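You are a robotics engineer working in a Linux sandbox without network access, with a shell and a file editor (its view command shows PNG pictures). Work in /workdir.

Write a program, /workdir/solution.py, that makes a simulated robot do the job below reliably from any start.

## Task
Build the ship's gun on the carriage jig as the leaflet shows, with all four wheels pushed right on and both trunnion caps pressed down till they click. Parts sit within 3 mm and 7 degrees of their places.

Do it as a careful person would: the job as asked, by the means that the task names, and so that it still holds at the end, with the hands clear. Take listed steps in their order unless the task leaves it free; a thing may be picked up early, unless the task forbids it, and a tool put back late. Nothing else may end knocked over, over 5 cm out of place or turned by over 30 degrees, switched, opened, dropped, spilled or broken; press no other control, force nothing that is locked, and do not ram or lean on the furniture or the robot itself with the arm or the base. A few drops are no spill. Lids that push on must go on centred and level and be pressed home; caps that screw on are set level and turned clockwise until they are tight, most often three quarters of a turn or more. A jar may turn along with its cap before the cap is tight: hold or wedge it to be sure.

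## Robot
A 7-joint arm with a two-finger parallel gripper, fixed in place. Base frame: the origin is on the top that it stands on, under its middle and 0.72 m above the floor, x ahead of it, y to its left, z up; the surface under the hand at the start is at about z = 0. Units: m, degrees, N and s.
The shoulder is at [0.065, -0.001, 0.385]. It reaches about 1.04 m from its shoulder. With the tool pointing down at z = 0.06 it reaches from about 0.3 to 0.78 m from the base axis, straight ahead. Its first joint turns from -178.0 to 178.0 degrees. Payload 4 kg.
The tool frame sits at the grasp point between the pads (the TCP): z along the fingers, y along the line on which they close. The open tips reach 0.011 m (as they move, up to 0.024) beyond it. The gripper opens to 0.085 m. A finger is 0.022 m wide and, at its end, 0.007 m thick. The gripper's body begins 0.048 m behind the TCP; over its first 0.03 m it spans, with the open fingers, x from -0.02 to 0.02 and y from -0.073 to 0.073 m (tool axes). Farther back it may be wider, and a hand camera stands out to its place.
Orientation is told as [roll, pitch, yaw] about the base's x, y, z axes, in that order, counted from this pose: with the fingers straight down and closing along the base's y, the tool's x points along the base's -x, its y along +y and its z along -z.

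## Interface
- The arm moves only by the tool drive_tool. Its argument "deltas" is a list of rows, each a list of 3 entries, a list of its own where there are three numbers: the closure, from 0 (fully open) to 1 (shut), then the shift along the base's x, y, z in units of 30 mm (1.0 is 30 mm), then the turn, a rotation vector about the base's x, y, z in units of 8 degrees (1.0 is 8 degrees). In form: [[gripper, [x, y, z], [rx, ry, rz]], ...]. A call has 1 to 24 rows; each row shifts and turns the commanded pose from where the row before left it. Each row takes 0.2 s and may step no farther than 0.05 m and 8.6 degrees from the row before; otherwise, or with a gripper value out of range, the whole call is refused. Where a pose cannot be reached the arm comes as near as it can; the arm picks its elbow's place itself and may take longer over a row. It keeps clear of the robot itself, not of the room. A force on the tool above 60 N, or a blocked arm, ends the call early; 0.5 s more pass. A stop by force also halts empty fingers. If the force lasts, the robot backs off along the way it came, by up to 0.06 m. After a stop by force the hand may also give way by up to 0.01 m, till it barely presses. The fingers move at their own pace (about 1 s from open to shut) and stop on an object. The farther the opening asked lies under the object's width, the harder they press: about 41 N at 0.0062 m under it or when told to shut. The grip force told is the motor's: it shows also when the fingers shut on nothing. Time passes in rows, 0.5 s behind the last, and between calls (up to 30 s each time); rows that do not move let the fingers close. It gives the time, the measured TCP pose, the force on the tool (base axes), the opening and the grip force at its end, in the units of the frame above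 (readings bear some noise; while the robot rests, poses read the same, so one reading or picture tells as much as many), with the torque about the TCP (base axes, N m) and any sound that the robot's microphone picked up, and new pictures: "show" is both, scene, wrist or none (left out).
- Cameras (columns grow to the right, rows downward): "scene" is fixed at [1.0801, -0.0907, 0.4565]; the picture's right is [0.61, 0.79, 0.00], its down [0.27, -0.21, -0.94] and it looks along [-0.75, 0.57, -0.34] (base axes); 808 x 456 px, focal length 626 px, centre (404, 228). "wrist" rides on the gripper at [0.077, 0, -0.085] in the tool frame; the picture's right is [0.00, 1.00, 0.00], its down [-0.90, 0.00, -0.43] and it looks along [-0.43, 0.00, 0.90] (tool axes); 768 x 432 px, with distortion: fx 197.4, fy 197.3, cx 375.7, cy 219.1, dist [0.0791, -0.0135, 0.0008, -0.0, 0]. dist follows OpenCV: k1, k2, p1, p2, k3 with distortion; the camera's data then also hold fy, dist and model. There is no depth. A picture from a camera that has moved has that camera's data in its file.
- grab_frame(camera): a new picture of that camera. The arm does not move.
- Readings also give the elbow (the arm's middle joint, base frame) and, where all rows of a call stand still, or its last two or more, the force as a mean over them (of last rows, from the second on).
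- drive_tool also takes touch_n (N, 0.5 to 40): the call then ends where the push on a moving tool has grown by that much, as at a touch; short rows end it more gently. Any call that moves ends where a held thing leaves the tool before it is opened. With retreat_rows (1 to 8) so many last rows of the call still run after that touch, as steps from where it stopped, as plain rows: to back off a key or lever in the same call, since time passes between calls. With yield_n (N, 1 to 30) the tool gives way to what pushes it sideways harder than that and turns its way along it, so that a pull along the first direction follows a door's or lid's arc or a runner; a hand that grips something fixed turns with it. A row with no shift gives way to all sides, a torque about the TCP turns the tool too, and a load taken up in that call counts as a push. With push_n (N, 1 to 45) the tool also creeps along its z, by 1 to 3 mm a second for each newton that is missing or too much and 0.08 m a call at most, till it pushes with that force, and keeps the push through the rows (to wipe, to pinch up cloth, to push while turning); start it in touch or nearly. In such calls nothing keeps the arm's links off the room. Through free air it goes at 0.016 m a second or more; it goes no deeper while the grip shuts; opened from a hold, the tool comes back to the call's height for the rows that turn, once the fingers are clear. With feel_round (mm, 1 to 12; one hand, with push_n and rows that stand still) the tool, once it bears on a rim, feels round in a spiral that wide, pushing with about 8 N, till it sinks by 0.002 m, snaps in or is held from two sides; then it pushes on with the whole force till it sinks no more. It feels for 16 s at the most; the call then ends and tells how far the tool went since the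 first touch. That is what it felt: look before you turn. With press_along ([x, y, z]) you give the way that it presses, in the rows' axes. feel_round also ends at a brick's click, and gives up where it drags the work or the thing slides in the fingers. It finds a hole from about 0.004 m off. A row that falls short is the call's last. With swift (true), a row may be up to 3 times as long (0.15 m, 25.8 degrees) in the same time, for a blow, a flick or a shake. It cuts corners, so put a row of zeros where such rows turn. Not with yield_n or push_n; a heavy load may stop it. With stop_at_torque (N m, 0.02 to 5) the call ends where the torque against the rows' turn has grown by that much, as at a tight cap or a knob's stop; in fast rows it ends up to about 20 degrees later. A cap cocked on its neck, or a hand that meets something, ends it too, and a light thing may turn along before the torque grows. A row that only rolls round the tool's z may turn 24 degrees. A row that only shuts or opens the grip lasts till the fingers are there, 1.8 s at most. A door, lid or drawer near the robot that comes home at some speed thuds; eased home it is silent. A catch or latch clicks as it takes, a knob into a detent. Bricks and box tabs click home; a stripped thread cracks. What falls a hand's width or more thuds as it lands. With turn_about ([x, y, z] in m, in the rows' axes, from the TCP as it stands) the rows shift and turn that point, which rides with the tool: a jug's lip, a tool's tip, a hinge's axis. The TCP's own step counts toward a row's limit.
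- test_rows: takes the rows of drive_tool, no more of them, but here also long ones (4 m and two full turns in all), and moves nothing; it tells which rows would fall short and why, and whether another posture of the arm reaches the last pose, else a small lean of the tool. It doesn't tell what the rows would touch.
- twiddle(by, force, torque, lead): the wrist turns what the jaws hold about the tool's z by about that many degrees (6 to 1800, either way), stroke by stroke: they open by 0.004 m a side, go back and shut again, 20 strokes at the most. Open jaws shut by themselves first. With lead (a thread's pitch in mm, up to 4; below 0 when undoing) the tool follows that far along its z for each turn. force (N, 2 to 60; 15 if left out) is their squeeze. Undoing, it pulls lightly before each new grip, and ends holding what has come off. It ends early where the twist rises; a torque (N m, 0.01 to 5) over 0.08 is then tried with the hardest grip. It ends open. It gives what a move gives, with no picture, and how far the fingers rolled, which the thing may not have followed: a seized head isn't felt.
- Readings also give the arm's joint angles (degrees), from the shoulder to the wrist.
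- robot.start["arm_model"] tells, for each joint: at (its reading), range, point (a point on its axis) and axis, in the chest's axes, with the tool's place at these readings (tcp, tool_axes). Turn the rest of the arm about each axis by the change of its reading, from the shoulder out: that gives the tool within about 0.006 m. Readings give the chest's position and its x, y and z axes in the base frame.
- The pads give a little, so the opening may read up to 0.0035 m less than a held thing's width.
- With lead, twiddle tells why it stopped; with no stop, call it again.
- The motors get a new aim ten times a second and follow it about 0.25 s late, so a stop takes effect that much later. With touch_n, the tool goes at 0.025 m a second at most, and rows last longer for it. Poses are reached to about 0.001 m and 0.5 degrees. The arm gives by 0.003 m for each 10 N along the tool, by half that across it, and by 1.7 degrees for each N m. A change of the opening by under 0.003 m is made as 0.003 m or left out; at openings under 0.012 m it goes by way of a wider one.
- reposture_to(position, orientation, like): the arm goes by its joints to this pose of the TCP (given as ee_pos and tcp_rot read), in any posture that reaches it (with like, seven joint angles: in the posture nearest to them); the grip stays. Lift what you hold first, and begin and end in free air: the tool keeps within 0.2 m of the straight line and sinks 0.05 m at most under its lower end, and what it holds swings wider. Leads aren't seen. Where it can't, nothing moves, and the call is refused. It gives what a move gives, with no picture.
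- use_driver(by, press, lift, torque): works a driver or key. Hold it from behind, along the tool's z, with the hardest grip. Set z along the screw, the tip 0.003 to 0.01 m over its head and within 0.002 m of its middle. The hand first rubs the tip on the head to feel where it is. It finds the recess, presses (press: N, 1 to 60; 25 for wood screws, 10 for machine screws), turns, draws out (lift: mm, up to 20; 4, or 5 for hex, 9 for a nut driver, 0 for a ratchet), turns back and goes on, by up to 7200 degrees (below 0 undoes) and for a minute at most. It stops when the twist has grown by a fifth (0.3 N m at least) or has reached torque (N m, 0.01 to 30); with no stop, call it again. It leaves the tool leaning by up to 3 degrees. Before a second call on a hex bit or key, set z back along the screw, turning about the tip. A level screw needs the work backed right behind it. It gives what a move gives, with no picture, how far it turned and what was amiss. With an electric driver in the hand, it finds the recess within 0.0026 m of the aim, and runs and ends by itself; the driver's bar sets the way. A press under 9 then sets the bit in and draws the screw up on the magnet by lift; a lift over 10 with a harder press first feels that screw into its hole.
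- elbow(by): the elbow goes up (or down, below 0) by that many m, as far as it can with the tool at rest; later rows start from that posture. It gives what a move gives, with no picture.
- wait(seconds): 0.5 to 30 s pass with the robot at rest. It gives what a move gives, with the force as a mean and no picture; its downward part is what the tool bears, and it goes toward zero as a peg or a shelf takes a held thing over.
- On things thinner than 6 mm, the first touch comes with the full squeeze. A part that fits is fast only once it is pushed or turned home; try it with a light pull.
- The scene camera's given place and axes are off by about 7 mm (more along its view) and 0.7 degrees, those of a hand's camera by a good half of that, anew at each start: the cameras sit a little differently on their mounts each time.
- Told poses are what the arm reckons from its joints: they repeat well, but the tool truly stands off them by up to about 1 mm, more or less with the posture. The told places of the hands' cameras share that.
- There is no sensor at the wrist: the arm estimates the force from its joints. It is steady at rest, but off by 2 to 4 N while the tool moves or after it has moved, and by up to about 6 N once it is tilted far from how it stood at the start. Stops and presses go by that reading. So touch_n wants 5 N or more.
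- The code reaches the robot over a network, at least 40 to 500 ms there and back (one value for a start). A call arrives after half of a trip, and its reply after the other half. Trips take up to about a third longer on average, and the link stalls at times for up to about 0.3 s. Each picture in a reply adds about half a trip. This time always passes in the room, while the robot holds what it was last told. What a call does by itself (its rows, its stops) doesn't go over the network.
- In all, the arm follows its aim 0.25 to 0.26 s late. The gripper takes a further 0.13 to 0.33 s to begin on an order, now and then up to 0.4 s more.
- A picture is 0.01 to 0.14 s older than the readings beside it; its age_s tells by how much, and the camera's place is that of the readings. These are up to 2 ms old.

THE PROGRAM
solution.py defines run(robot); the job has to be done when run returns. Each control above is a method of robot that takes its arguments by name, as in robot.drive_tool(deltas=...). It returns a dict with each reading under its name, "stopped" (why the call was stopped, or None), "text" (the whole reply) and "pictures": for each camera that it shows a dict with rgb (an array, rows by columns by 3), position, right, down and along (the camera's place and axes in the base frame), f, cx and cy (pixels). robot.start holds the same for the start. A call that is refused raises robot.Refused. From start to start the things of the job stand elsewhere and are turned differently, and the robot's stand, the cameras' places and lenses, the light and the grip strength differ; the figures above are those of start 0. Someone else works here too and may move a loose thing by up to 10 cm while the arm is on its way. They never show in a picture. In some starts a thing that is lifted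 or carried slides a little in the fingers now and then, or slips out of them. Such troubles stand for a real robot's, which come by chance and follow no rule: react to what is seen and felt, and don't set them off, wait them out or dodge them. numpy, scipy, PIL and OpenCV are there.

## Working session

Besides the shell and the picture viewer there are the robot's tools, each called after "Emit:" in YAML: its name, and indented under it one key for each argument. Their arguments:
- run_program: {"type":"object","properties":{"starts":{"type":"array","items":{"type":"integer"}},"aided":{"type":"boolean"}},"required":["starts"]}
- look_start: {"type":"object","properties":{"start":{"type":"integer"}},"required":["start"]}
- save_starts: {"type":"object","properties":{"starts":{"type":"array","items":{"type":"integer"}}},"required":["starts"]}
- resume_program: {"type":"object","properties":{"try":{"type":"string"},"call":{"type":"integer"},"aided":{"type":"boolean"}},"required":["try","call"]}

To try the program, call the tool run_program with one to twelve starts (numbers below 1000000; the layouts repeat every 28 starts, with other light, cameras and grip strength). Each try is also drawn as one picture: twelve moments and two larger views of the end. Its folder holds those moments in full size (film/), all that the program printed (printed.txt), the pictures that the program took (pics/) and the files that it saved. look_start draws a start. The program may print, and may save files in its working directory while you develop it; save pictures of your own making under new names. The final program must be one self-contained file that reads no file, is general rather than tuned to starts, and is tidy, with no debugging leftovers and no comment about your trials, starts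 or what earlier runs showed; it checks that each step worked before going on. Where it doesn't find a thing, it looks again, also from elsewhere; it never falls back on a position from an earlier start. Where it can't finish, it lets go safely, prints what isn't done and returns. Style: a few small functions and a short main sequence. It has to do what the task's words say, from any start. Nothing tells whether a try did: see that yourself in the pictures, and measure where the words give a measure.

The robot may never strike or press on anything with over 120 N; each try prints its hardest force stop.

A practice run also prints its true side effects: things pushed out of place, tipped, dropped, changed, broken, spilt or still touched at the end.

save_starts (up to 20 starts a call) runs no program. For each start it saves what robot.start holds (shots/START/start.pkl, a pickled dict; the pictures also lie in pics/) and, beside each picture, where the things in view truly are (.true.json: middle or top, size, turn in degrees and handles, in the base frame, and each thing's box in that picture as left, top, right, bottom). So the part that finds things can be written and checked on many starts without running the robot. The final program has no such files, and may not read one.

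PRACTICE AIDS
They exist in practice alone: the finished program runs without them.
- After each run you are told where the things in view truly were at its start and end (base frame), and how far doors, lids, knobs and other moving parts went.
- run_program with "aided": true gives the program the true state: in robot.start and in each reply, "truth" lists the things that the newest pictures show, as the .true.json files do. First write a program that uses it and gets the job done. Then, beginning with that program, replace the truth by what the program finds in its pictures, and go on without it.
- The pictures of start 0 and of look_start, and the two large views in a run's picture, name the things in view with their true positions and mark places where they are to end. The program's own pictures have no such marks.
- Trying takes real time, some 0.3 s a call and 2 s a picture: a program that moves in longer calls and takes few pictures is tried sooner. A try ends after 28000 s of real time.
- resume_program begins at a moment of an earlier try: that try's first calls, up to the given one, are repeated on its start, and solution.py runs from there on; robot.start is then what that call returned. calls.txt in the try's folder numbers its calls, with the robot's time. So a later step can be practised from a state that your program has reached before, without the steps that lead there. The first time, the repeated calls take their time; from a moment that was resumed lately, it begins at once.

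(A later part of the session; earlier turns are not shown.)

View /workdir/runs/018_start0/film.png

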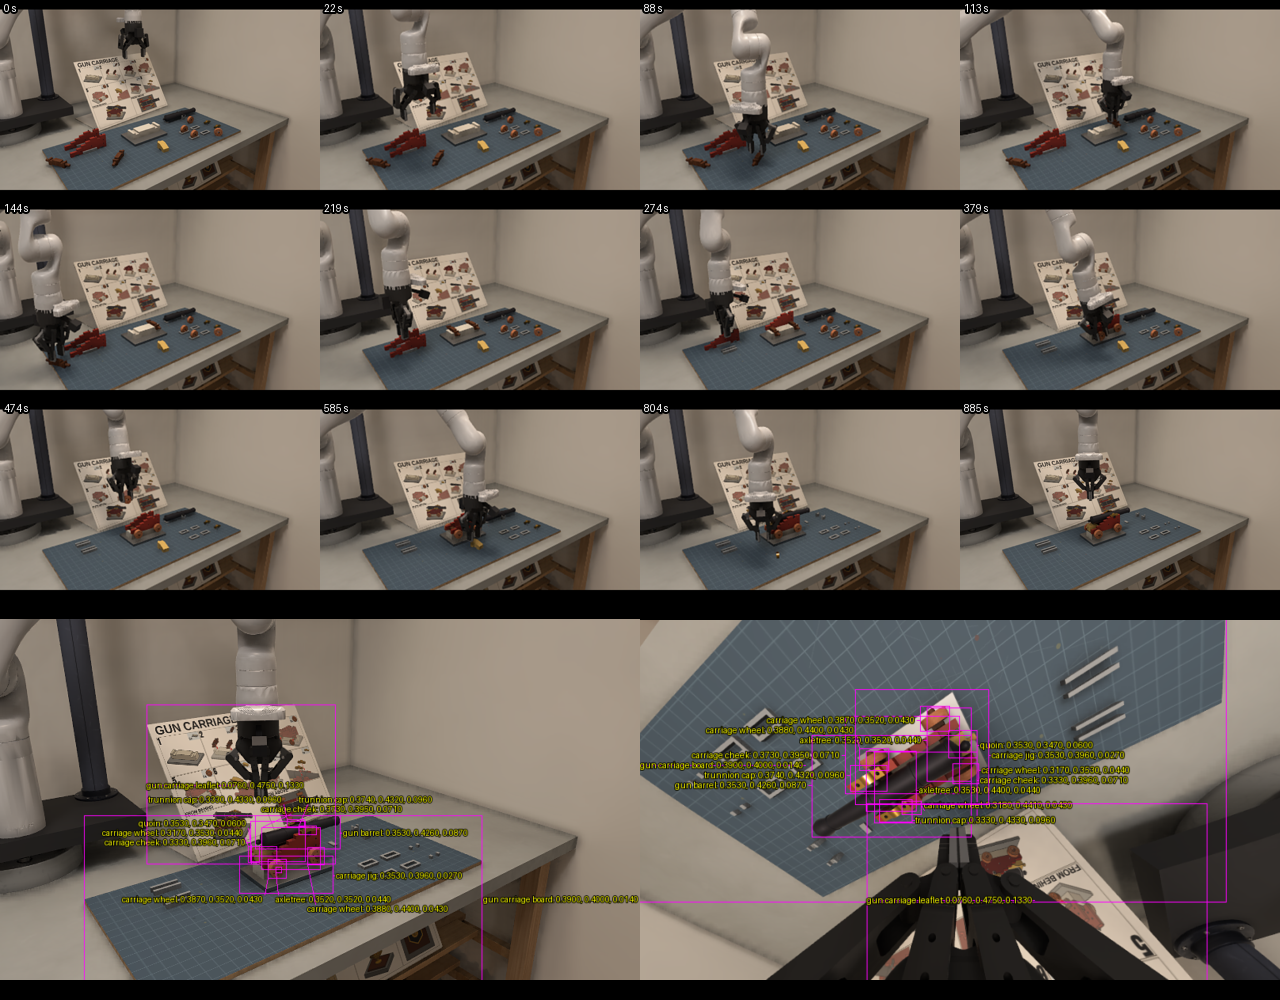

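```bash
cd /workdir && wc -l src/*.py dbg.py && cat build.sh && ls
```

```text
  236 src/a_geom.py
  230 src/b_hand.py
  116 src/bb_kinds.py
  192 src/c_view.py
  256 src/d_fit.py
  282 src/e_bench.py
  112 src/f_plan.py
  244 src/g_job.py
   70 dbg.py
 1738 total
#!/bin/bash
# usage: build.sh [extra files...]  -> solution.py (and lib.py without the extras)
cd /workdir; cat $(LC_ALL=C ls src/*.py) > lib.py; cat lib.py "$@" > solution.py
build.sh
cal0.py
cal006.pkl
crop.py
dat.py
dbg.py
dims.py
ed.py
ex.py
ex2.py
ex3.py
geo.py
lg.py
lib.py
lib0.py
meas.py
mont.py
pics
runs
shots
solution.py
src
start0
t_bias.py
t_board.py
t_col.py
t_id.py
t_plan.py
t_room.py
tab.py
tmp_meas.py
tmp_touch.py
v
```

```bash
cd /workdir && cat src/a_geom.py src/b_hand.py
```

```text
"""Builds the ship's gun on the carriage jig, in the order of the leaflet.

Lengths are in mm, angles in degrees, and a pose is a 4 x 4 matrix. Parts are found by
fitting their shapes to the hand camera's pictures, which are calibrated on the mat's grid.
"""
import itertools
from dataclasses import dataclass
from functools import lru_cache

import cv2
import numpy as np
from scipy.optimize import least_squares
from scipy.spatial import ConvexHull
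from scipy.spatial.transform import Rotation


class Mishap(Exception):
    """Something went wrong that is worth another try."""


class Replan(Exception):
    """A part lies differently from how it was thought to."""


class Unfinished(Exception):
    """A step could not be done."""


# ---------------------------------------------------------------- poses

X, Y, Z = np.eye(3)


def shift(x=0.0, y=0.0, z=0.0):
    pose = np.eye(4)
    pose[:3, 3] = x, y, z
    return pose


def turn(axis, degrees=1.0):
    pose = np.eye(4)
    pose[:3, :3] = cv2.Rodrigues(np.radians(degrees) * np.asarray(axis, float))[0]
    return pose


def nudge(vector):
    """The pose of a shift (first three numbers) and a rotation vector (last three)."""
    return shift(*vector[:3]) @ turn(vector[3:6])


def rotation_vector(pose):
    return np.degrees(Rotation.from_matrix(pose[:3, :3]).as_rotvec())


def offset(a, b):
    """The nudge that leads from pose a to pose b, in the axes of a."""
    between = inv(a) @ b
    return np.r_[between[:3, 3], rotation_vector(between)]


def displacement(a, b):
    """The shift and the turn that lead from pose a to pose b, in the base's axes."""
    return np.r_[(b - a)[:3, 3], rotation_vector(b @ inv(a))]


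def displaced(pose, change):
    return shift(*pose[:3, 3] + change[:3]) @ turn(change[3:]) @ shift(*-pose[:3, 3]) @ pose


def inv(pose):
    return np.linalg.inv(pose)


def apply(pose, points):
    return np.asarray(points) @ pose[:3, :3].T + pose[:3, 3]


def norm(vectors):
    return np.linalg.norm(vectors, axis=-1)


def unit(vectors):
    return vectors / (norm(vectors)[..., None] + 1e-12)


def wrap(degrees):
    return (degrees + 180) % 360 - 180


def heading(vector):
    return np.degrees(np.arctan2(vector[1], vector[0]))


# ---------------------------------------------------------------- shapes

def triangulate(outline):
    """Cuts a counter-clockwise polygon into triangles, ear by ear."""
    def left(a, b, c):
        (x1, y1), (x2, y2) = outline[b] - outline[a], outline[c] - outline[a]
        return x1 * y2 - x2 * y1

    rest, faces = list(range(len(outline))), []
    while len(rest) > 2:
        a, b, c = rest[:3]
        covered = (min(left(a, b, p), left(b, c, p), left(c, a, p)) > -1e-9 for p in rest[3:])
        if len(rest) == 3 or (left(a, b, c) > 1e-9 and not any(covered)):
            faces.append((a, b, c))
            del rest[1]
        else:
            rest.append(rest.pop(0))
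    return faces


def prism(outline, half):
    """Triangles of a counter-clockwise (x, z) outline drawn out to y = +-half."""
    outline = np.array(outline, float)
    near, far = (np.insert(outline, 1, y, axis=1) for y in (-half, half))
    faces = []
    for a, b, c in triangulate(outline):
        faces += [near[[a, b, c]], far[[c, b, a]]]
    for b in range(len(outline)):
        faces += [[near[b - 1], far[b - 1], far[b]], [near[b - 1], far[b], near[b]]]
    return np.array(faces)


def lathe(outline, sides=32):
    """Triangles of an (x, radius) outline, given towards +x, spun round the x axis."""
    angles = 2 * np.pi * (np.arange(sides) + 0.5) / sides
    rings = np.array([np.c_[np.full(sides, x), r * np.cos(angles), r * np.sin(angles)]
                      for x, r in outline])
    a, b = rings[:-1], rings[1:]
    a2, b2 = np.roll(a, -1, 1), np.roll(b, -1, 1)
    return np.concatenate([np.stack([a, a2, b2], 2), np.stack([a, b2, b], 2)]).reshape(-1, 3, 3)


def block(x0, x1, y0, y1, z0, z1):
    return prism([(x0, z0), (x1, z0), (x1, z1), (x0, z1)], (y1 - y0) / 2) + Y * (y0 + y1) / 2


def notch(middle, width, level, depth, chamfer=1.2):
    """Outline of a chamfered notch, towards +x; it is cut upwards for a positive depth."""
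    a, b, lip = middle - width / 2, middle + width / 2, level + np.sign(depth) * chamfer
    return [(a - chamfer, level), (a, lip), (a, level + depth),
            (b, level + depth), (b, lip), (b + chamfer, level)]


def mirrored(outline):
    return [(-x, r) for x, r in outline[::-1]] + outline


def crosswise(faces):
    """Turns triangles so that what ran along x runs along y."""
    return apply(turn(Z, 90), faces)


class Shape:
    """A solid: its triangles, points on its skin, and points along its edges."""

    def __init__(self, *pieces, spacing=1.5):
        faces = np.concatenate(pieces)
        normals = np.cross(faces[:, 1] - faces[:, 0], faces[:, 2] - faces[:, 0])
        keep = norm(normals) > 1e-6
        self.faces, self.normals = faces[keep], unit(normals[keep])
        self.low, self.high = faces.min((0, 1)), faces.max((0, 1))
        self.middle = (self.low + self.high) / 2
        self.radius = norm(self.high - self.middle)
        self._sample_edges(spacing)
        self._sample_skin(norm(normals[keep]) / 2, spacing)

    def _sample_edges(self, spacing):
        owner, rows = {}, []
        for face, normal in zip(self.faces.round(5), self.normals):
            for a, b in zip(face, np.roll(face, -1, 0)):
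                owner[tuple(a), tuple(b)] = normal
        for (a, b), normal in owner.items():
            other = owner.get((b, a), -normal)
            if a < b and normal @ other < 0.9999:
                step = np.subtract(b, a)
                count = max(1, round(norm(step) / spacing))
                rows += [(a + step * (k + 0.5) / count, unit(step), normal, other)
                         for k in range(count)]
        self.edge, self.along, self.left, self.right = np.array(rows).transpose(1, 0, 2)
        self.sharp = (self.left * self.right).sum(1) < 0.6

    def _sample_skin(self, areas, spacing):
        random = np.random.default_rng(0)
        face = random.choice(len(areas), int(2 * areas.sum() / spacing ** 2), p=areas / areas.sum())
        inner = np.einsum("nk,nkd->nd", random.dirichlet([1, 1, 1], len(face)), self.faces[face])
        self.skin, self.skin_normals = inner, self.normals[face]
        points = np.vstack([self.edge[self.sharp], self.faces.reshape(-1, 3), inner])
        self.hull = points[np.unique((points / 2).round(), axis=0, return_index=True)[1]]


# ---------------------------------------------------------------- the kit

AXLE = Shape(
    crosswise(prism([(-30, 0), *notch(0, 40.4, 0, 3), (30, 0), (30, 20),
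                     *notch(20, 9.8, 20, -5, 0.6)[::-1], *notch(-20, 9.8, 20, -5, 0.6)[::-1],
                     (-30, 20)], 7)),
    crosswise(lathe(mirrored([(29, 4.4), (42, 4.4), (45, 2.9), (45, 0)]))) + 10 * Z)
PIN = apply(turn(Y, -90), lathe([(46, 0), (46, 1.5), (51, 1.5), (53, 0.4), (53, 0)], 12))
CHEEK = Shape(
    prism([(-63, 0), *notch(-43, 14.4, 0, 5), *notch(45, 14.4, 0, 5), (63, 0), (63, 47),
           *notch(37, 10.6, 47, -9, 0.5)[::-1], (7, 47), (7, 39), (-9, 39), (-9, 31), (-25, 31),
           (-25, 23), (-41, 23), (-41, 16), (-63, 16)], 4.55), PIN + 25 * X, PIN + 49 * X)
WHEEL = Shape(crosswise(lathe([(-5, 4.6), (-5, 15.8), (5, 15.8), (5, 4.6), (-5, 4.6)], 48)))
QUOIN = Shape(
    prism([(-20, 0), *notch(0, 14.4, 0, 5), (20, 0), (20, 13), (-4, 23), (-20, 23)], 11),
    lathe([(-30.3, 0), (-30.3, 1.5), (-28.4, 3.5), (-26, 3.6), (-23.4, 2), (-19, 2)], 16) + 17 * Z)
BARREL = Shape(
    lathe([(-101.6, 0), (-101.6, 1.8), (-99.6, 4.2), (-96.6, 4.9), (-93.6, 4.3), (-91.6, 2.5),
           (-89.4, 2.8), (-85.3, 14.7), (-81, 14.8), (-79, 13.6), (-42, 12.8), (11, 11.8), (16, 11),
           (70, 8.8), (76, 8.7), (83, 10.7), (87.4, 9.7), (87.4, 0)]),
    crosswise(lathe(mirrored([(24, 5), (24, 0)]))), spacing=2)
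CAP = Shape(prism([(-17, 0), (-5.5, 0), (-4.5, 1.3), (4.5, 1.3), (5.5, 0), (17, 0), (17, 5),
                   *[(7.2 * np.cos(a), 2.3 + 7.2 * np.sin(a))
                     for a in np.radians(np.linspace(22, 158, 11))], (-17, 5)], 4.6), spacing=1)
JIG = Shape(
    prism([(-62, 9), (62, 9), (62, 35), *notch(44, 14.4, 35, -7)[::-1],
           *notch(-44, 14.4, 35, -7)[::-1], (-62, 35)], 20),
    block(-74.5, 74.5, -49.5, 49.5, 0, 9.8), spacing=2.5)

# The board's frame has its origin in the middle of its top, with x along its length.
BOARD_HALF = np.array([340.0, 165.0])
BOARD_THICKNESS = 9.0
GRID = 20.0
HOLDERS = Shape(
    *[block(-241, -191, y + side, y + side + 5, 0, 10) for y in (55, 110) for side in (-9.8, 4.8)],
    *[block(x - 20, x + 20, y + side, y + side + 5, 0, 6)
      for x in (140, 202) for y in (-40, -95) for side in (-10.2, 5.2)],
    *[block(x + side, x + side + 5, y - 10, y + 10, 0, 6)
      for x in (140, 202) for y in (-40, -95) for side in (-20, 15)],
    *[block(x - 3, x + 3, y - 3, y + 3, 0, 7) for x in (264.5, 285.5) for y in (-40, -95)],
    *[block(x - 2, x + 2, y - 4, y + 4, 0, 21) for x in (223, 237.5) for y in (60, 100)],
    *[block(221, 239.5, y - 4, y + 4, 0, 14) for y in (60, 100)],
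    block(142, 150, 74, 86, 0, 4), spacing=2)


# ---------------------------------------------------------------- the hand and the arm

FULL_GAP = 85.0
DOWN = np.diag([-1.0, 1.0, -1.0, 1.0])


def tip(gap):
    """How far the finger tips reach beyond the TCP at an opening."""
    return np.sqrt(57.5 ** 2 - (gap / 2 - 5.5) ** 2) - 33


class Cloud:
    """Points, sorted into cells so that the far ones are soon passed over."""

    def __init__(self, points, cell=14.0):
        keys = np.floor(points / cell) @ [1e6, 1e3, 1]
        order = np.argsort(keys)
        self.points = points[order]
        self.cells = [*np.unique(keys[order], return_index=True)[1], len(points)]
        self.samples, self.span = self.points[self.cells[:-1]], cell * 3 ** 0.5


class Solids:
    """Convex pieces, each given by its corners."""

    def __init__(self, pieces):
        planes = [np.unique(ConvexHull(piece).equations.round(5), axis=0) for piece in pieces]
        most = max(map(len, planes))
        self.planes = np.stack([np.resize(p, (most, 4)) for p in planes], 1).reshape(-1, 4)
        self.pieces = pieces
        spokes = [(a + b) / 2 for piece in pieces for a, b in itertools.product(piece, piece)]
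        self.points = np.unique(np.round(spokes, 2), axis=0)

    def distances(self, points, pose=np.eye(4)):
        """How far each point is from the pieces at a pose, negative inside."""
        planes = (self.planes @ inv(pose)).astype(np.float32)
        heights = planes[:, :3] @ points.T.astype(np.float32)
        heights += planes[:, 3:]
        return heights.reshape(-1, len(self.pieces), len(points)).max(0).min(0)

    def distance(self, cloud, pose, enough):
        """How far a cloud is from the pieces at a pose, if that is less than enough."""
        rough = self.distances(cloud.samples, pose)
        close = np.flatnonzero(rough < min(rough.min(), enough) + cloud.span)
        if len(close) == 0 or rough.min() < 0:
            return rough.min()
        points = np.vstack([cloud.points[cloud.cells[k]:cloud.cells[k + 1]] for k in close])
        return self.distances(points, pose).min()


def corners(x0, x1, y0, y1, z0, z1):
    return np.array(list(itertools.product((x0, x1), (y0, y1), (z0, z1))), float)


@lru_cache(None)
def hand_shape(gap):
    """The hand at an opening, in the tool's frame: fingers and links first, then the body."""
    y, z, elbow = gap / 2, tip(gap), (55 + gap / 12, -63 - gap * 0.28)
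    links = [(11, [(y, z), (y + 7.5, z), (y + 7.5, z - 38), (y, z - 38)]),
             (13.5, [(y + 1, z - 31), (y + 9, z - 28), (y + 31, z - 46), (y + 31, z - 57),
                     (y + 1, z - 50)]),
             (19.5, [(y + 1, z - 41), (y + 10, z - 37), (y + 15, z - 46), (20, -82), (6, -76)]),
             (14, [(y + 19, z - 50), (y + 31, z - 46), (elbow[0] + 8, elbow[1] + 2),
                   (elbow[0] + 6, elbow[1] - 7), (30, -92), (30, -76)])]
    pieces = [np.array([(x, side * a, b) for x in (-half, half) for a, b in outline])
              for half, outline in links for side in (-1, 1)]
    return Solids(pieces + [corners(-20, 20, -38, 38, -90, -48), corners(-62, 40, -42, 42, -150, -76),
                            corners(60, 105, -17, 17, -125, -76), corners(-48, 90, -48, 48, -190, -150),
                            corners(-48, 48, -48, 48, -355, -190)])


class Kinematics:
    """The arm's joints for a tool pose, in the posture with the elbow on top."""

    def __init__(self, start):
        model = start["arm_model"]
        chest = shift(*np.multiply(start["chest position"], 1000))
        chest[:3, :3] = np.transpose(start["chest axes"])
        self.at = np.array(model["at"])
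        self.points = apply(chest, np.multiply(model["point"], 1000))
        self.axes = unit(np.array(model["axis"]) @ chest[:3, :3].T)
        tool = shift(*np.multiply(model["tcp"], 1000))
        tool[:3, :3] = Rotation.from_matrix(np.transpose(model["tool_axes"])).as_matrix()
        self.tool = chest @ tool
        self.base = np.r_[self.points[0, :2], self.points[1, 2]]

    def forward(self, joints):
        """The tool's pose, and each joint's point and axis."""
        pose, points, axes = np.eye(4), [], []
        for point, axis, angle in zip(self.points, self.axes, joints - self.at):
            points.append(apply(pose, point))
            axes.append(pose[:3, :3] @ axis)
            step = turn(axis, angle)
            step[:3, 3] = point - step[:3, :3] @ point
            pose = pose @ step
        return pose @ self.tool, np.array(points), np.array(axes)

    def wrist(self, goal):
        """Where the wrist is from the shoulder, and the share of the arm's length that this takes."""
        upper, lower, hand = norm(np.diff([*self.points[1::2], self.tool[:3, 3]], axis=0))
        wrist = apply(goal, -Z * hand) - self.base
        return wrist, norm(wrist - 5 * unit(wrist * [1, 1, 0])) / (upper + lower)

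    def within_reach(self, goal):
        return 0.335 < self.wrist(goal)[1] < 0.982

    def solve(self, goal):
        """The joints at a tool pose, or None where it is out of reach."""
        if not self.within_reach(goal):
            return None
        wrist = self.wrist(goal)[0]
        bearing = heading(wrist)
        joints = np.array([bearing, 45, 0, 80, 0, 55, wrap(heading(goal[:3, 0]) - bearing)])
        free = [0, 1, 3, 4, 5, 6]
        for _ in range(40):
            tool, points, axes = self.forward(joints)
            error = np.r_[(goal - tool)[:3, 3] / 5, rotation_vector(goal @ inv(tool))]
            if norm(error) < 0.3:
                return wrap(joints)
            slopes = np.c_[np.radians(np.cross(axes, tool[:3, 3] - points)) / 5, axes][free].T
            step = np.linalg.solve(slopes.T @ slopes + 0.003 * np.eye(6), slopes.T @ error)
            joints[free] += step * min(1, 30 / abs(step).max())
        return None

    def strain(self, goal):
        """A cost for a pose that grows as the joints near their ends."""
        joints = self.solve(goal)
        if joints is None or (abs(joints) > [165, 120, 90, 144.5, 75, 108, 158]).any():
            return np.inf
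        return (max(0, abs(joints[6]) - 110) / 20 + max(0, abs(joints[4]) - 40) / 15
                + max(0, 35 - joints[3]) / 12 + max(0, joints[3] - 138) / 6)

    def winding(self, goal):
        """The tool's spin, counted through the joints and so not wrapped."""
        joints = self.solve(goal)
        return joints[0] + joints[6] - 0.5 * joints[4]


def lean_and_spin(pose):
    """Splits a tool's orientation into its lean from straight down and its spin."""
    axis = np.cross(-Z, pose[:3, 2])
    lean = unit(axis) * np.degrees(np.arctan2(norm(axis), -pose[2, 2]))
    return lean, heading((turn(-lean) @ pose @ DOWN)[:3, 0])


class Arm:
    """Moves the tool, and keeps the commanded pose and the latest readings."""

    def __init__(self, robot):
        self.robot, self.reply = robot, robot.start
        self.kinematics = Kinematics(robot.start)
        self.drift, self.clicks = np.zeros(6), 0
        self.aim = self.pose
        self.closure = 1 - min(self.gap / FULL_GAP, 1)

    @property
    def told(self):
        pose = shift(*np.multiply(self.reply["ee_pos"], 1000))
        pose[:3, :3] = Rotation.from_euler("xyz", self.reply["tcp_rot"], degrees=True).as_matrix()
        return pose @ DOWN

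    @property
    def pose(self):
        return displaced(self.told, self.drift)

    def correct(self, pose):
        """Takes note of where the tool truly is."""
        self.aim = displaced(self.aim, displacement(self.pose, pose))
        self.drift = displacement(self.told, pose)

    @property
    def gap(self):
        return self.reply["finger_gap"] * 1000

    @property
    def force(self):
        return np.array(self.reply["contact_force"])

    def listen(self, reply):
        self.clicks += any(word in str(reply.get("heard")) for word in ("snap", "click"))
        return reply

    def follow(self, poses, **options):
        """Drives through poses, one to a row. Returns whether it got to the end."""
        for first in range(0, len(poses), 24):
            chain = [self.aim] + poses[first:first + 24]
            rows = [[float(self.closure), ((b - a)[:3, 3] / 30).tolist(),
                     (rotation_vector(b @ inv(a)) / 8).tolist()] for a, b in zip(chain, chain[1:])]
            self.reply = self.listen(self.robot.drive_tool(deltas=rows, show="none", **options))
            self.aim = chain[-1]
            if self.reply["stopped"] or "out of reach" in self.reply["text"]:
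                self.aim = self.pose
                return False
        return True

    def route(self, start, goal, step=40.0):
        """Poses on the straight way to a goal, spinning the way that the last joint allows."""
        (lean0, spin0), (lean1, spin1) = lean_and_spin(start), lean_and_spin(goal)
        spin = wrap(spin1 - spin0)
        if abs(spin) > 15 and self.kinematics.solve(goal) is not None:
            now = self.reply["joint angles"]
            wanted = self.kinematics.winding(goal) - (now[0] + now[6] - 0.8 * now[2] - 0.5 * now[4])
            spin = wanted + wrap(spin - wanted)
        way = (goal - start)[:3, 3]
        count = int(np.ceil(max(norm(way) / step, (abs(spin) + norm(lean1 - lean0)) / 8) - 1e-6))
        return [shift(*(start[:3, 3] + t * way)) @ turn(lean0 + t * (lean1 - lean0))
                @ turn(Z, spin0 + t * spin) @ DOWN for t in np.arange(1, count + 1) / count]

    def move(self, goal, step=40.0, **options):
        return self.follow(self.route(self.aim, goal, step), **options)

    def settle(self, goal):
        """Moves to a pose close by, and makes up for what the joints fall short of it."""
        self.move(goal, 8)
        for _ in range(6):
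            miss = displacement(self.pose, goal)
            note(None, "settle", _, miss)
            if norm(miss[:3]) < 0.45 and norm(miss[3:]) < 0.4:
                break
            self.follow([displaced(goal, 0.7 * miss.clip(-3, 3))])
            self.aim = goal

    def open_to(self, gap):
        self.closure = 1 - np.clip(gap / FULL_GAP, 0, 1)
        self.follow([self.aim])

    def picture(self, camera="wrist"):
        return self.listen(self.robot.grab_frame(camera=camera))["pictures"][camera]
```

```bash
cd /workdir && cat src/bb_kinds.py src/c_view.py
```

```text
# ---------------------------------------------------------------- kinds of parts

@dataclass(eq=False)
class Grip:
    """The tool's pose in a part's frame. Only a firm grip will do for fitting the part."""
    tool: np.ndarray
    width: float
    cost: float
    firm: bool


def grips(width, frames, pitches, depths, sides=(0,), firm=True):
    """Grips that close along the frames' y axes, with the tips a depth past their origins."""
    return [Grip(frame @ turn(Y, pitch) @ DOWN @ shift(side, 0, depth - tip(width)) @ flip, width,
                 0.3 * rank + 3 * (depths[0] - depth) / (abs(depths[0]) + 2) + abs(side) / 8, firm)
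            for rank, frame in enumerate(frames) for pitch in pitches for depth in depths
            for side in sides for flip in (SAME, FLIP)]


@dataclass(eq=False)
class Kind:
    """A sort of part.

    Rests are the ways in which it can lie, upright first. Twins are the turns that leave it
    the same. Entry is how far it slides into its seat.
    """
    name: str
    count: int
    shape: Shape
    colour: str
    rests: tuple = ()
    twins: tuple = ()
    entry: float = 0
    grips: tuple = ()

    def __post_init__(self):
        self.grips = [grip for grip in self.grips
                      if hand_shape(round(grip.width + 6)).distances(self.shape.hull, grip.tool).min() > 0.5]


@dataclass(eq=False)
class Seat:
    """A part's pose in the jig's frame, and the way from there to where it is offered up."""
    name: str
    kind: Kind
    pose: np.ndarray
    way: np.ndarray


@dataclass(eq=False)
class Part:
    """A part on the bench. It has a seat once it is fitted."""
    kind: Kind
    pose: np.ndarray
    seat: Seat = None

    @property
    def middle(self):
        return apply(self.pose, self.kind.shape.middle)


def turns(axis, *angles):
    return tuple(turn(axis, angle) for angle in angles)


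SAME, FLIP, ACROSS = turns(Z, 0, 180, 90)
UPRIGHT = (0, 8, -8, 15, -15, 23, -23, 30, -30, 45, -45)
CORNERWISE = (35, -35, 45, -45, 55, -55, 135, -135)

AXLES = Kind(
    "axletree", 2, AXLE, "wood", turns(Y, 0, 90, -90, 180), (SAME, FLIP), 10,
    grips(14, [shift(z=20) @ ACROSS], UPRIGHT, (8.2, 6.5, 5, 3.5))
    + grips(60, [shift(z=10)], CORNERWISE, (-6,), firm=False)
    + grips(17, [shift(z=11.5) @ turn(Y, a) @ ACROSS for a in (90, -90)], UPRIGHT, (4, 1), firm=False))
CHEEKS = Kind(
    "cheek", 2, CHEEK, "red", turns(X, 0, 90, -90), (SAME,), 10,
    grips(9, [shift(x, 0, 39) for x in (14, 22, 30)], UPRIGHT, (20, 16, 12, 8)))
WHEELS = Kind(
    "wheel", 4, WHEEL, "wood", turns(X, 0, 90, -90),
    tuple(flip @ roll for flip in (SAME, FLIP) for roll in turns(Y, *range(0, 360, 15))), 15,
    grips(31, [ACROSS], (0, 10, 20, 30, 45), (7, 4.5), (0, 3, -3, 6, -6))
    + grips(31, [ACROSS], (45, 55, 35), (2.5, 1), (7.5, -7.5), firm=False))
QUOINS = Kind(
    "quoin", 1, QUOIN, "yellow", turns(X, 0, 90, -90, 180) + turns(Y, 157.4, 90), (SAME,), 18,
    grips(22, [shift(x, 0, 23) for x in (-11, -13)], UPRIGHT, (10, 8, 6, 4))
    + grips(22, [shift(z=11)], range(-135, 181, 45), (2, -2), firm=False)
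    + grips(50, [shift(-5, 0, z) @ ACROSS for z in (10, 14)], CORNERWISE, (0, -2), firm=False))
BARRELS = Kind(
    "barrel", 1, BARREL, "black", turns(Y, 1.5), (SAME,), 15,
    grips(26.5, [shift(-59.5) @ roll for roll in turns(X, 0, 10, -10, 20, -20)], UPRIGHT, (8, 6, 4))
    + grips(25, [shift(-25) @ roll for roll in turns(X, *range(0, 360, 20))], UPRIGHT, (6,), firm=False))
CAPS = Kind(
    "trunnion cap", 2, CAP, "yellow", turns(X, 0, 90, -90) + turns(Y, 163, -163), (SAME, FLIP), 6,
    grips(34, [shift(z=5) @ ACROSS], UPRIGHT[:7], (3.7, 2.7), (0, 3, -3, 5, -5))
    + grips(9, [shift(z=5)], UPRIGHT, (3.7, 1, -1), firm=False)
    + grips(34, [shift(z=2.5) @ ACROSS], CORNERWISE, (1, -0.5), (0, 8, -8), firm=False))
JIGS = Kind("jig", 1, JIG, "pale", (SAME,), (SAME, FLIP))
FIXTURES = Kind("holders", 1, HOLDERS, "pale")
KINDS = JIGS, CHEEKS, BARRELS, QUOINS, CAPS, AXLES, WHEELS

# The leaflet's order. The jig's x runs towards the muzzle.
SEATS = (
    Seat("front axletree", AXLES, shift(44, 0, 25), Z),
    Seat("rear axletree", AXLES, shift(-44, 0, 25), Z),
    Seat("left cheek", CHEEKS, shift(-1, 20, 35), Z),
    Seat("right cheek", CHEEKS, shift(-1, -20, 35), Z),
    Seat("front right wheel", WHEELS, shift(44, -35, 35), -Y),
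    Seat("rear right wheel", WHEELS, shift(-44, -35, 35), -Y),
    Seat("front left wheel", WHEELS, shift(44, 35, 35), Y),
    Seat("rear left wheel", WHEELS, shift(-44, 35, 35), Y),
    Seat("quoin", QUOINS, shift(-44, 0, 40), Z),
    Seat("barrel", BARRELS, shift(36, 0, 78), Z),
    Seat("left trunnion cap", CAPS, shift(36, 20, 82), Z),
    Seat("right trunnion cap", CAPS, shift(36, -20, 82), Z))


# ---------------------------------------------------------------- pictures

@lru_cache(None)
def lens_maps(fx, fy, cx, cy, distortion, size):
    matrix = np.array([[fx, 0, cx], [0, fy, cy], [0, 0, 1]])
    return cv2.initUndistortRectifyMap(matrix, np.array(distortion), None, matrix, size, cv2.CV_32FC1)


def sample(image, pixels):
    """The image's values at an array of (column, row) places."""
    grid = pixels.reshape(len(pixels), -1, 2).astype(np.float32)
    values = cv2.remap(image, grid, None, cv2.INTER_LINEAR, borderMode=cv2.BORDER_REPLICATE)
    return values.reshape(pixels.shape[:-1] + image.shape[2:])


class View:
    """An undistorted picture, with the camera's pose and the hand's."""

    def __init__(self, picture, tool=None, gap=FULL_GAP):
        self.focal = np.array([picture["f"], picture.get("fy", picture["f"])])
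        self.centre = np.array([picture["cx"], picture["cy"]])
        self.size = picture["rgb"].shape[1::-1]
        maps = lens_maps(*self.focal, *self.centre, tuple(picture.get("dist", [0] * 5)), self.size)
        self.rgb = cv2.remap(picture["rgb"].astype(np.float32), *maps, cv2.INTER_CUBIC)
        self.told = shift(*np.multiply(picture["position"], 1000))
        axes = np.transpose([picture["right"], picture["down"], picture["along"]])
        self.told[:3, :3] = Rotation.from_matrix(axes).as_matrix()
        self.camera, self.tool, self.gap = self.told, tool, gap
        self.inside = ((maps[0] > 2) & (maps[0] < self.size[0] - 3)
                       & (maps[1] > 2) & (maps[1] < self.size[1] - 3))
        self.clear = self.inside.astype(np.float32)
        red, green, blue = np.log(cv2.GaussianBlur(self.rgb, (0, 0), 0.7).clip(0) + 4).transpose(2, 0, 1)
        self.tint = np.dstack([red - green, green - blue, green])

    def project(self, points, camera=None):
        local = apply(inv(self.camera if camera is None else camera), points)
        return local[..., :2] / np.maximum(local[..., 2:], 5) * self.focal + self.centre

    def on_level(self, pixels, height):
        """The points at a height that are seen at the pixels."""
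        flat = (pixels - self.centre) / self.focal
        rays = np.insert(flat, 2, 1, axis=-1) @ self.camera[:3, :3].T
        return self.camera[:3, 3] + rays * ((self.camera[2, 3] - height)
                                            / np.maximum(-rays[..., 2:], 1e-3))

    def sees(self, points):
        """Which points lie in the picture and are not behind the hand."""
        pixels = self.project(points)
        inside = ((pixels > 0) & (pixels < np.array(self.size) - 1)).all(-1)
        ahead = apply(inv(self.camera), points)[..., 2] > 10
        return inside & ahead & (sample(self.clear, pixels) > 0.99)

    def mask_hand(self):
        self.clear = self.inside.astype(np.float32)
        for piece in hand_shape(round(self.gap)).pieces[:9]:
            outline = cv2.convexHull(self.project(apply(self.tool, piece)).astype(np.float32))
            cv2.fillConvexPoly(self.clear, (outline * 16).astype(np.int32), 0, shift=4)


# ---------------------------------------------------------------- the board

def find_board(view):
    """The board's rough pose: the rectangle that holds most blue, with the red cheeks at -x."""
    cell = 8.0
    ticks = np.arange(-1200, 1200, cell)
    ground = np.dstack([*np.meshgrid(ticks, ticks), np.full((len(ticks),) * 2, BOARD_THICKNESS)])
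    seen, tint = view.sees(ground), sample(view.tint, view.project(ground))
    tint -= np.median(view.tint, axis=(0, 1))
    blue = (-tint[..., 0] - tint[..., 1] > 0.2) & (tint[..., 2] > -1.1)
    votes = np.where(seen, np.where(blue, 1.0, -0.5), 0).astype(np.float32)
    best = (0, None)
    for yaw in np.arange(0, 180, 2.0):
        kernel = np.zeros((101, 101), np.float32)
        outline = cv2.boxPoints(((50, 50), tuple(2 * BOARD_HALF / cell - 1), yaw))
        cv2.fillConvexPoly(kernel, (outline * 16).astype(np.int32), 1, shift=4)
        _, score, _, (column, row) = cv2.minMaxLoc(cv2.filter2D(votes, -1, kernel) / kernel.sum())
        if score > best[0]:
            best = score, shift(ticks[column], ticks[row], BOARD_THICKNESS) @ turn(Z, yaw)
    score, board = best
    if score < 0.2:
        return None
    local = apply(inv(board), ground)
    red = seen & (tint[..., 0] - tint[..., 1] > 0.6) & (abs(local[..., :2]) < BOARD_HALF).all(-1)
    if not red.any():
        return None
    return board if np.median(local[red][:, 0]) < 0 else board @ turn(Z, 180)


def peaks(profiles):
    """The place, between samples, and the height of each row's highest value."""
    rows, top = np.arange(len(profiles)), profiles[:, 1:-1].argmax(1) + 1
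    before, at, after = (profiles[rows, top + k] for k in (-1, 0, 1))
    return top + (0.5 * (before - after) / np.minimum(before - 2 * at + after, -1e-9)).clip(-1, 1), at


def blur_rows(profiles, sigma):
    return cv2.GaussianBlur(profiles, (2 * int(3 * sigma) + 1, 1), sigma, borderType=cv2.BORDER_REPLICATE)


@lru_cache(None)
def board_lines(outline):
    """Points on the board's outline or on its grid lines, and the way across the line at each."""
    points, across = [], []
    for axis, other in ((X, Y), (Y, X)):
        half, other_half = BOARD_HALF @ axis[:2], BOARD_HALF @ other[:2]
        ticks = GRID * np.arange(-20, 21)
        lines = (-half, half) if outline else ticks[abs(ticks) < half - 10]
        for line, place in itertools.product(lines, ticks[abs(ticks + 10) < other_half - 8] + 10):
            points.append(line * axis + place * other)
            across.append(axis * (np.sign(line) if outline else 1))
    return np.array(points), np.array(across)


def board_marks(view, board, mat, reach, outline=False):
    """Finds the board's outline, or its grid lines, within reach of where they should be.

    Returns points on the lines, the pixels found for them, and the lines' normals in the picture.
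    """
    points, across = board_lines(outline)
    placed = apply(board, points)
    near = view.sees(placed) & (norm(placed - view.camera[:3, 3]) < (900 if outline else 330))
    if not near.any():
        return np.zeros((0, 3)), np.zeros((0, 2)), np.zeros((0, 2))
    points, across, along = points[near], across[near], np.cross(Z, across[near])
    steps = np.linspace(-reach, reach, 61)
    patch = apply(board, points[:, None, None] + steps[:, None, None] * across[:, None, None]
                  + np.linspace(-7, 7, 11)[:, None] * along[:, None, None])
    tint = sample(view.tint, view.project(patch)) - mat
    warmth = tint[..., 0] + tint[..., 1]
    if outline:
        place, height = peaks(np.gradient(blur_rows(warmth.clip(0.05, 0.27).mean(2), 1.0), axis=1))
        good = (height > 0.015) & (abs(np.median(warmth[:, :10], axis=(1, 2))) < 0.12)
    else:
        level = tint[..., 2].mean(2)
        place, height = peaks(blur_rows(level, 15 / reach) - blur_rows(level, 60 / reach))
        good = (height > 0.008) & (abs(warmth.mean(2)).max(1) < 0.12)
    good &= view.sees(patch).all((1, 2))
    found = points + np.interp(place, np.arange(61), steps)[:, None] * across
    pixels = view.project(apply(board, found))
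    tangents = unit(view.project(apply(board, found + along)) - pixels)
    return points[good], pixels[good], tangents[good] @ [[0, 1], [-1, 0]]


def mat_tint(views, board):
    spots = apply(board, 0.85 * board_lines(False)[0])
    return np.median(np.vstack([sample(view.tint, view.project(spots))[view.sees(spots)]
                                for view in views]), axis=0)


def mark_misses(view, marks, board, camera):
    points, pixels, normals = marks
    return ((view.project(apply(board, points), camera) - pixels) * normals).sum(1)


def calibrate(views, board, mat):
    """Fits the camera's seat on the hand and the board's pose to the views.

    Returns both, and the middling error in pixels that is left.
    """
    values = np.zeros(9)
    spread = np.array([10, 10, 10, 1, 1, 1, 100, 100, 10])

    def placed(values):
        return board @ shift(*values[6:8]) @ turn(Z, values[8])

    for reach, outline in ((45, True), (25, True), (12, True), (7, False), (4, False)):
        marks = [board_marks(view, placed(values), mat, reach, outline) for view in views]

        def errors(values):
            return np.concatenate([values / spread] + [
                mark_misses(view, found, placed(values), view.told @ nudge(values))
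                for view, found in zip(views, marks)])

        solution = least_squares(errors, values, loss="soft_l1", f_scale=1.0 if outline else 0.4)
        values = solution.x
        for view in views:
            view.camera = view.told @ nudge(values)
    error = np.median(abs(solution.fun)) if len(solution.fun) > 300 else np.inf
    return nudge(values), placed(values), error


def register(view, board, mat):
    """The camera's pose by the grid that the view shows. With little grid it stays as it is."""
    marks = board_marks(view, board, mat, 5)
    spread = np.array([4, 4, 4, 0.6, 0.6, 0.6])
    solution = least_squares(
        lambda values: np.r_[mark_misses(view, marks, board, view.camera @ nudge(values)), values / spread],
        np.zeros(6), loss="soft_l1", f_scale=0.3)
    good = (abs(solution.fun) < 0.5).sum() > max(25, 0.6 * len(solution.fun))
    return view.camera @ nudge(solution.x * good)
```

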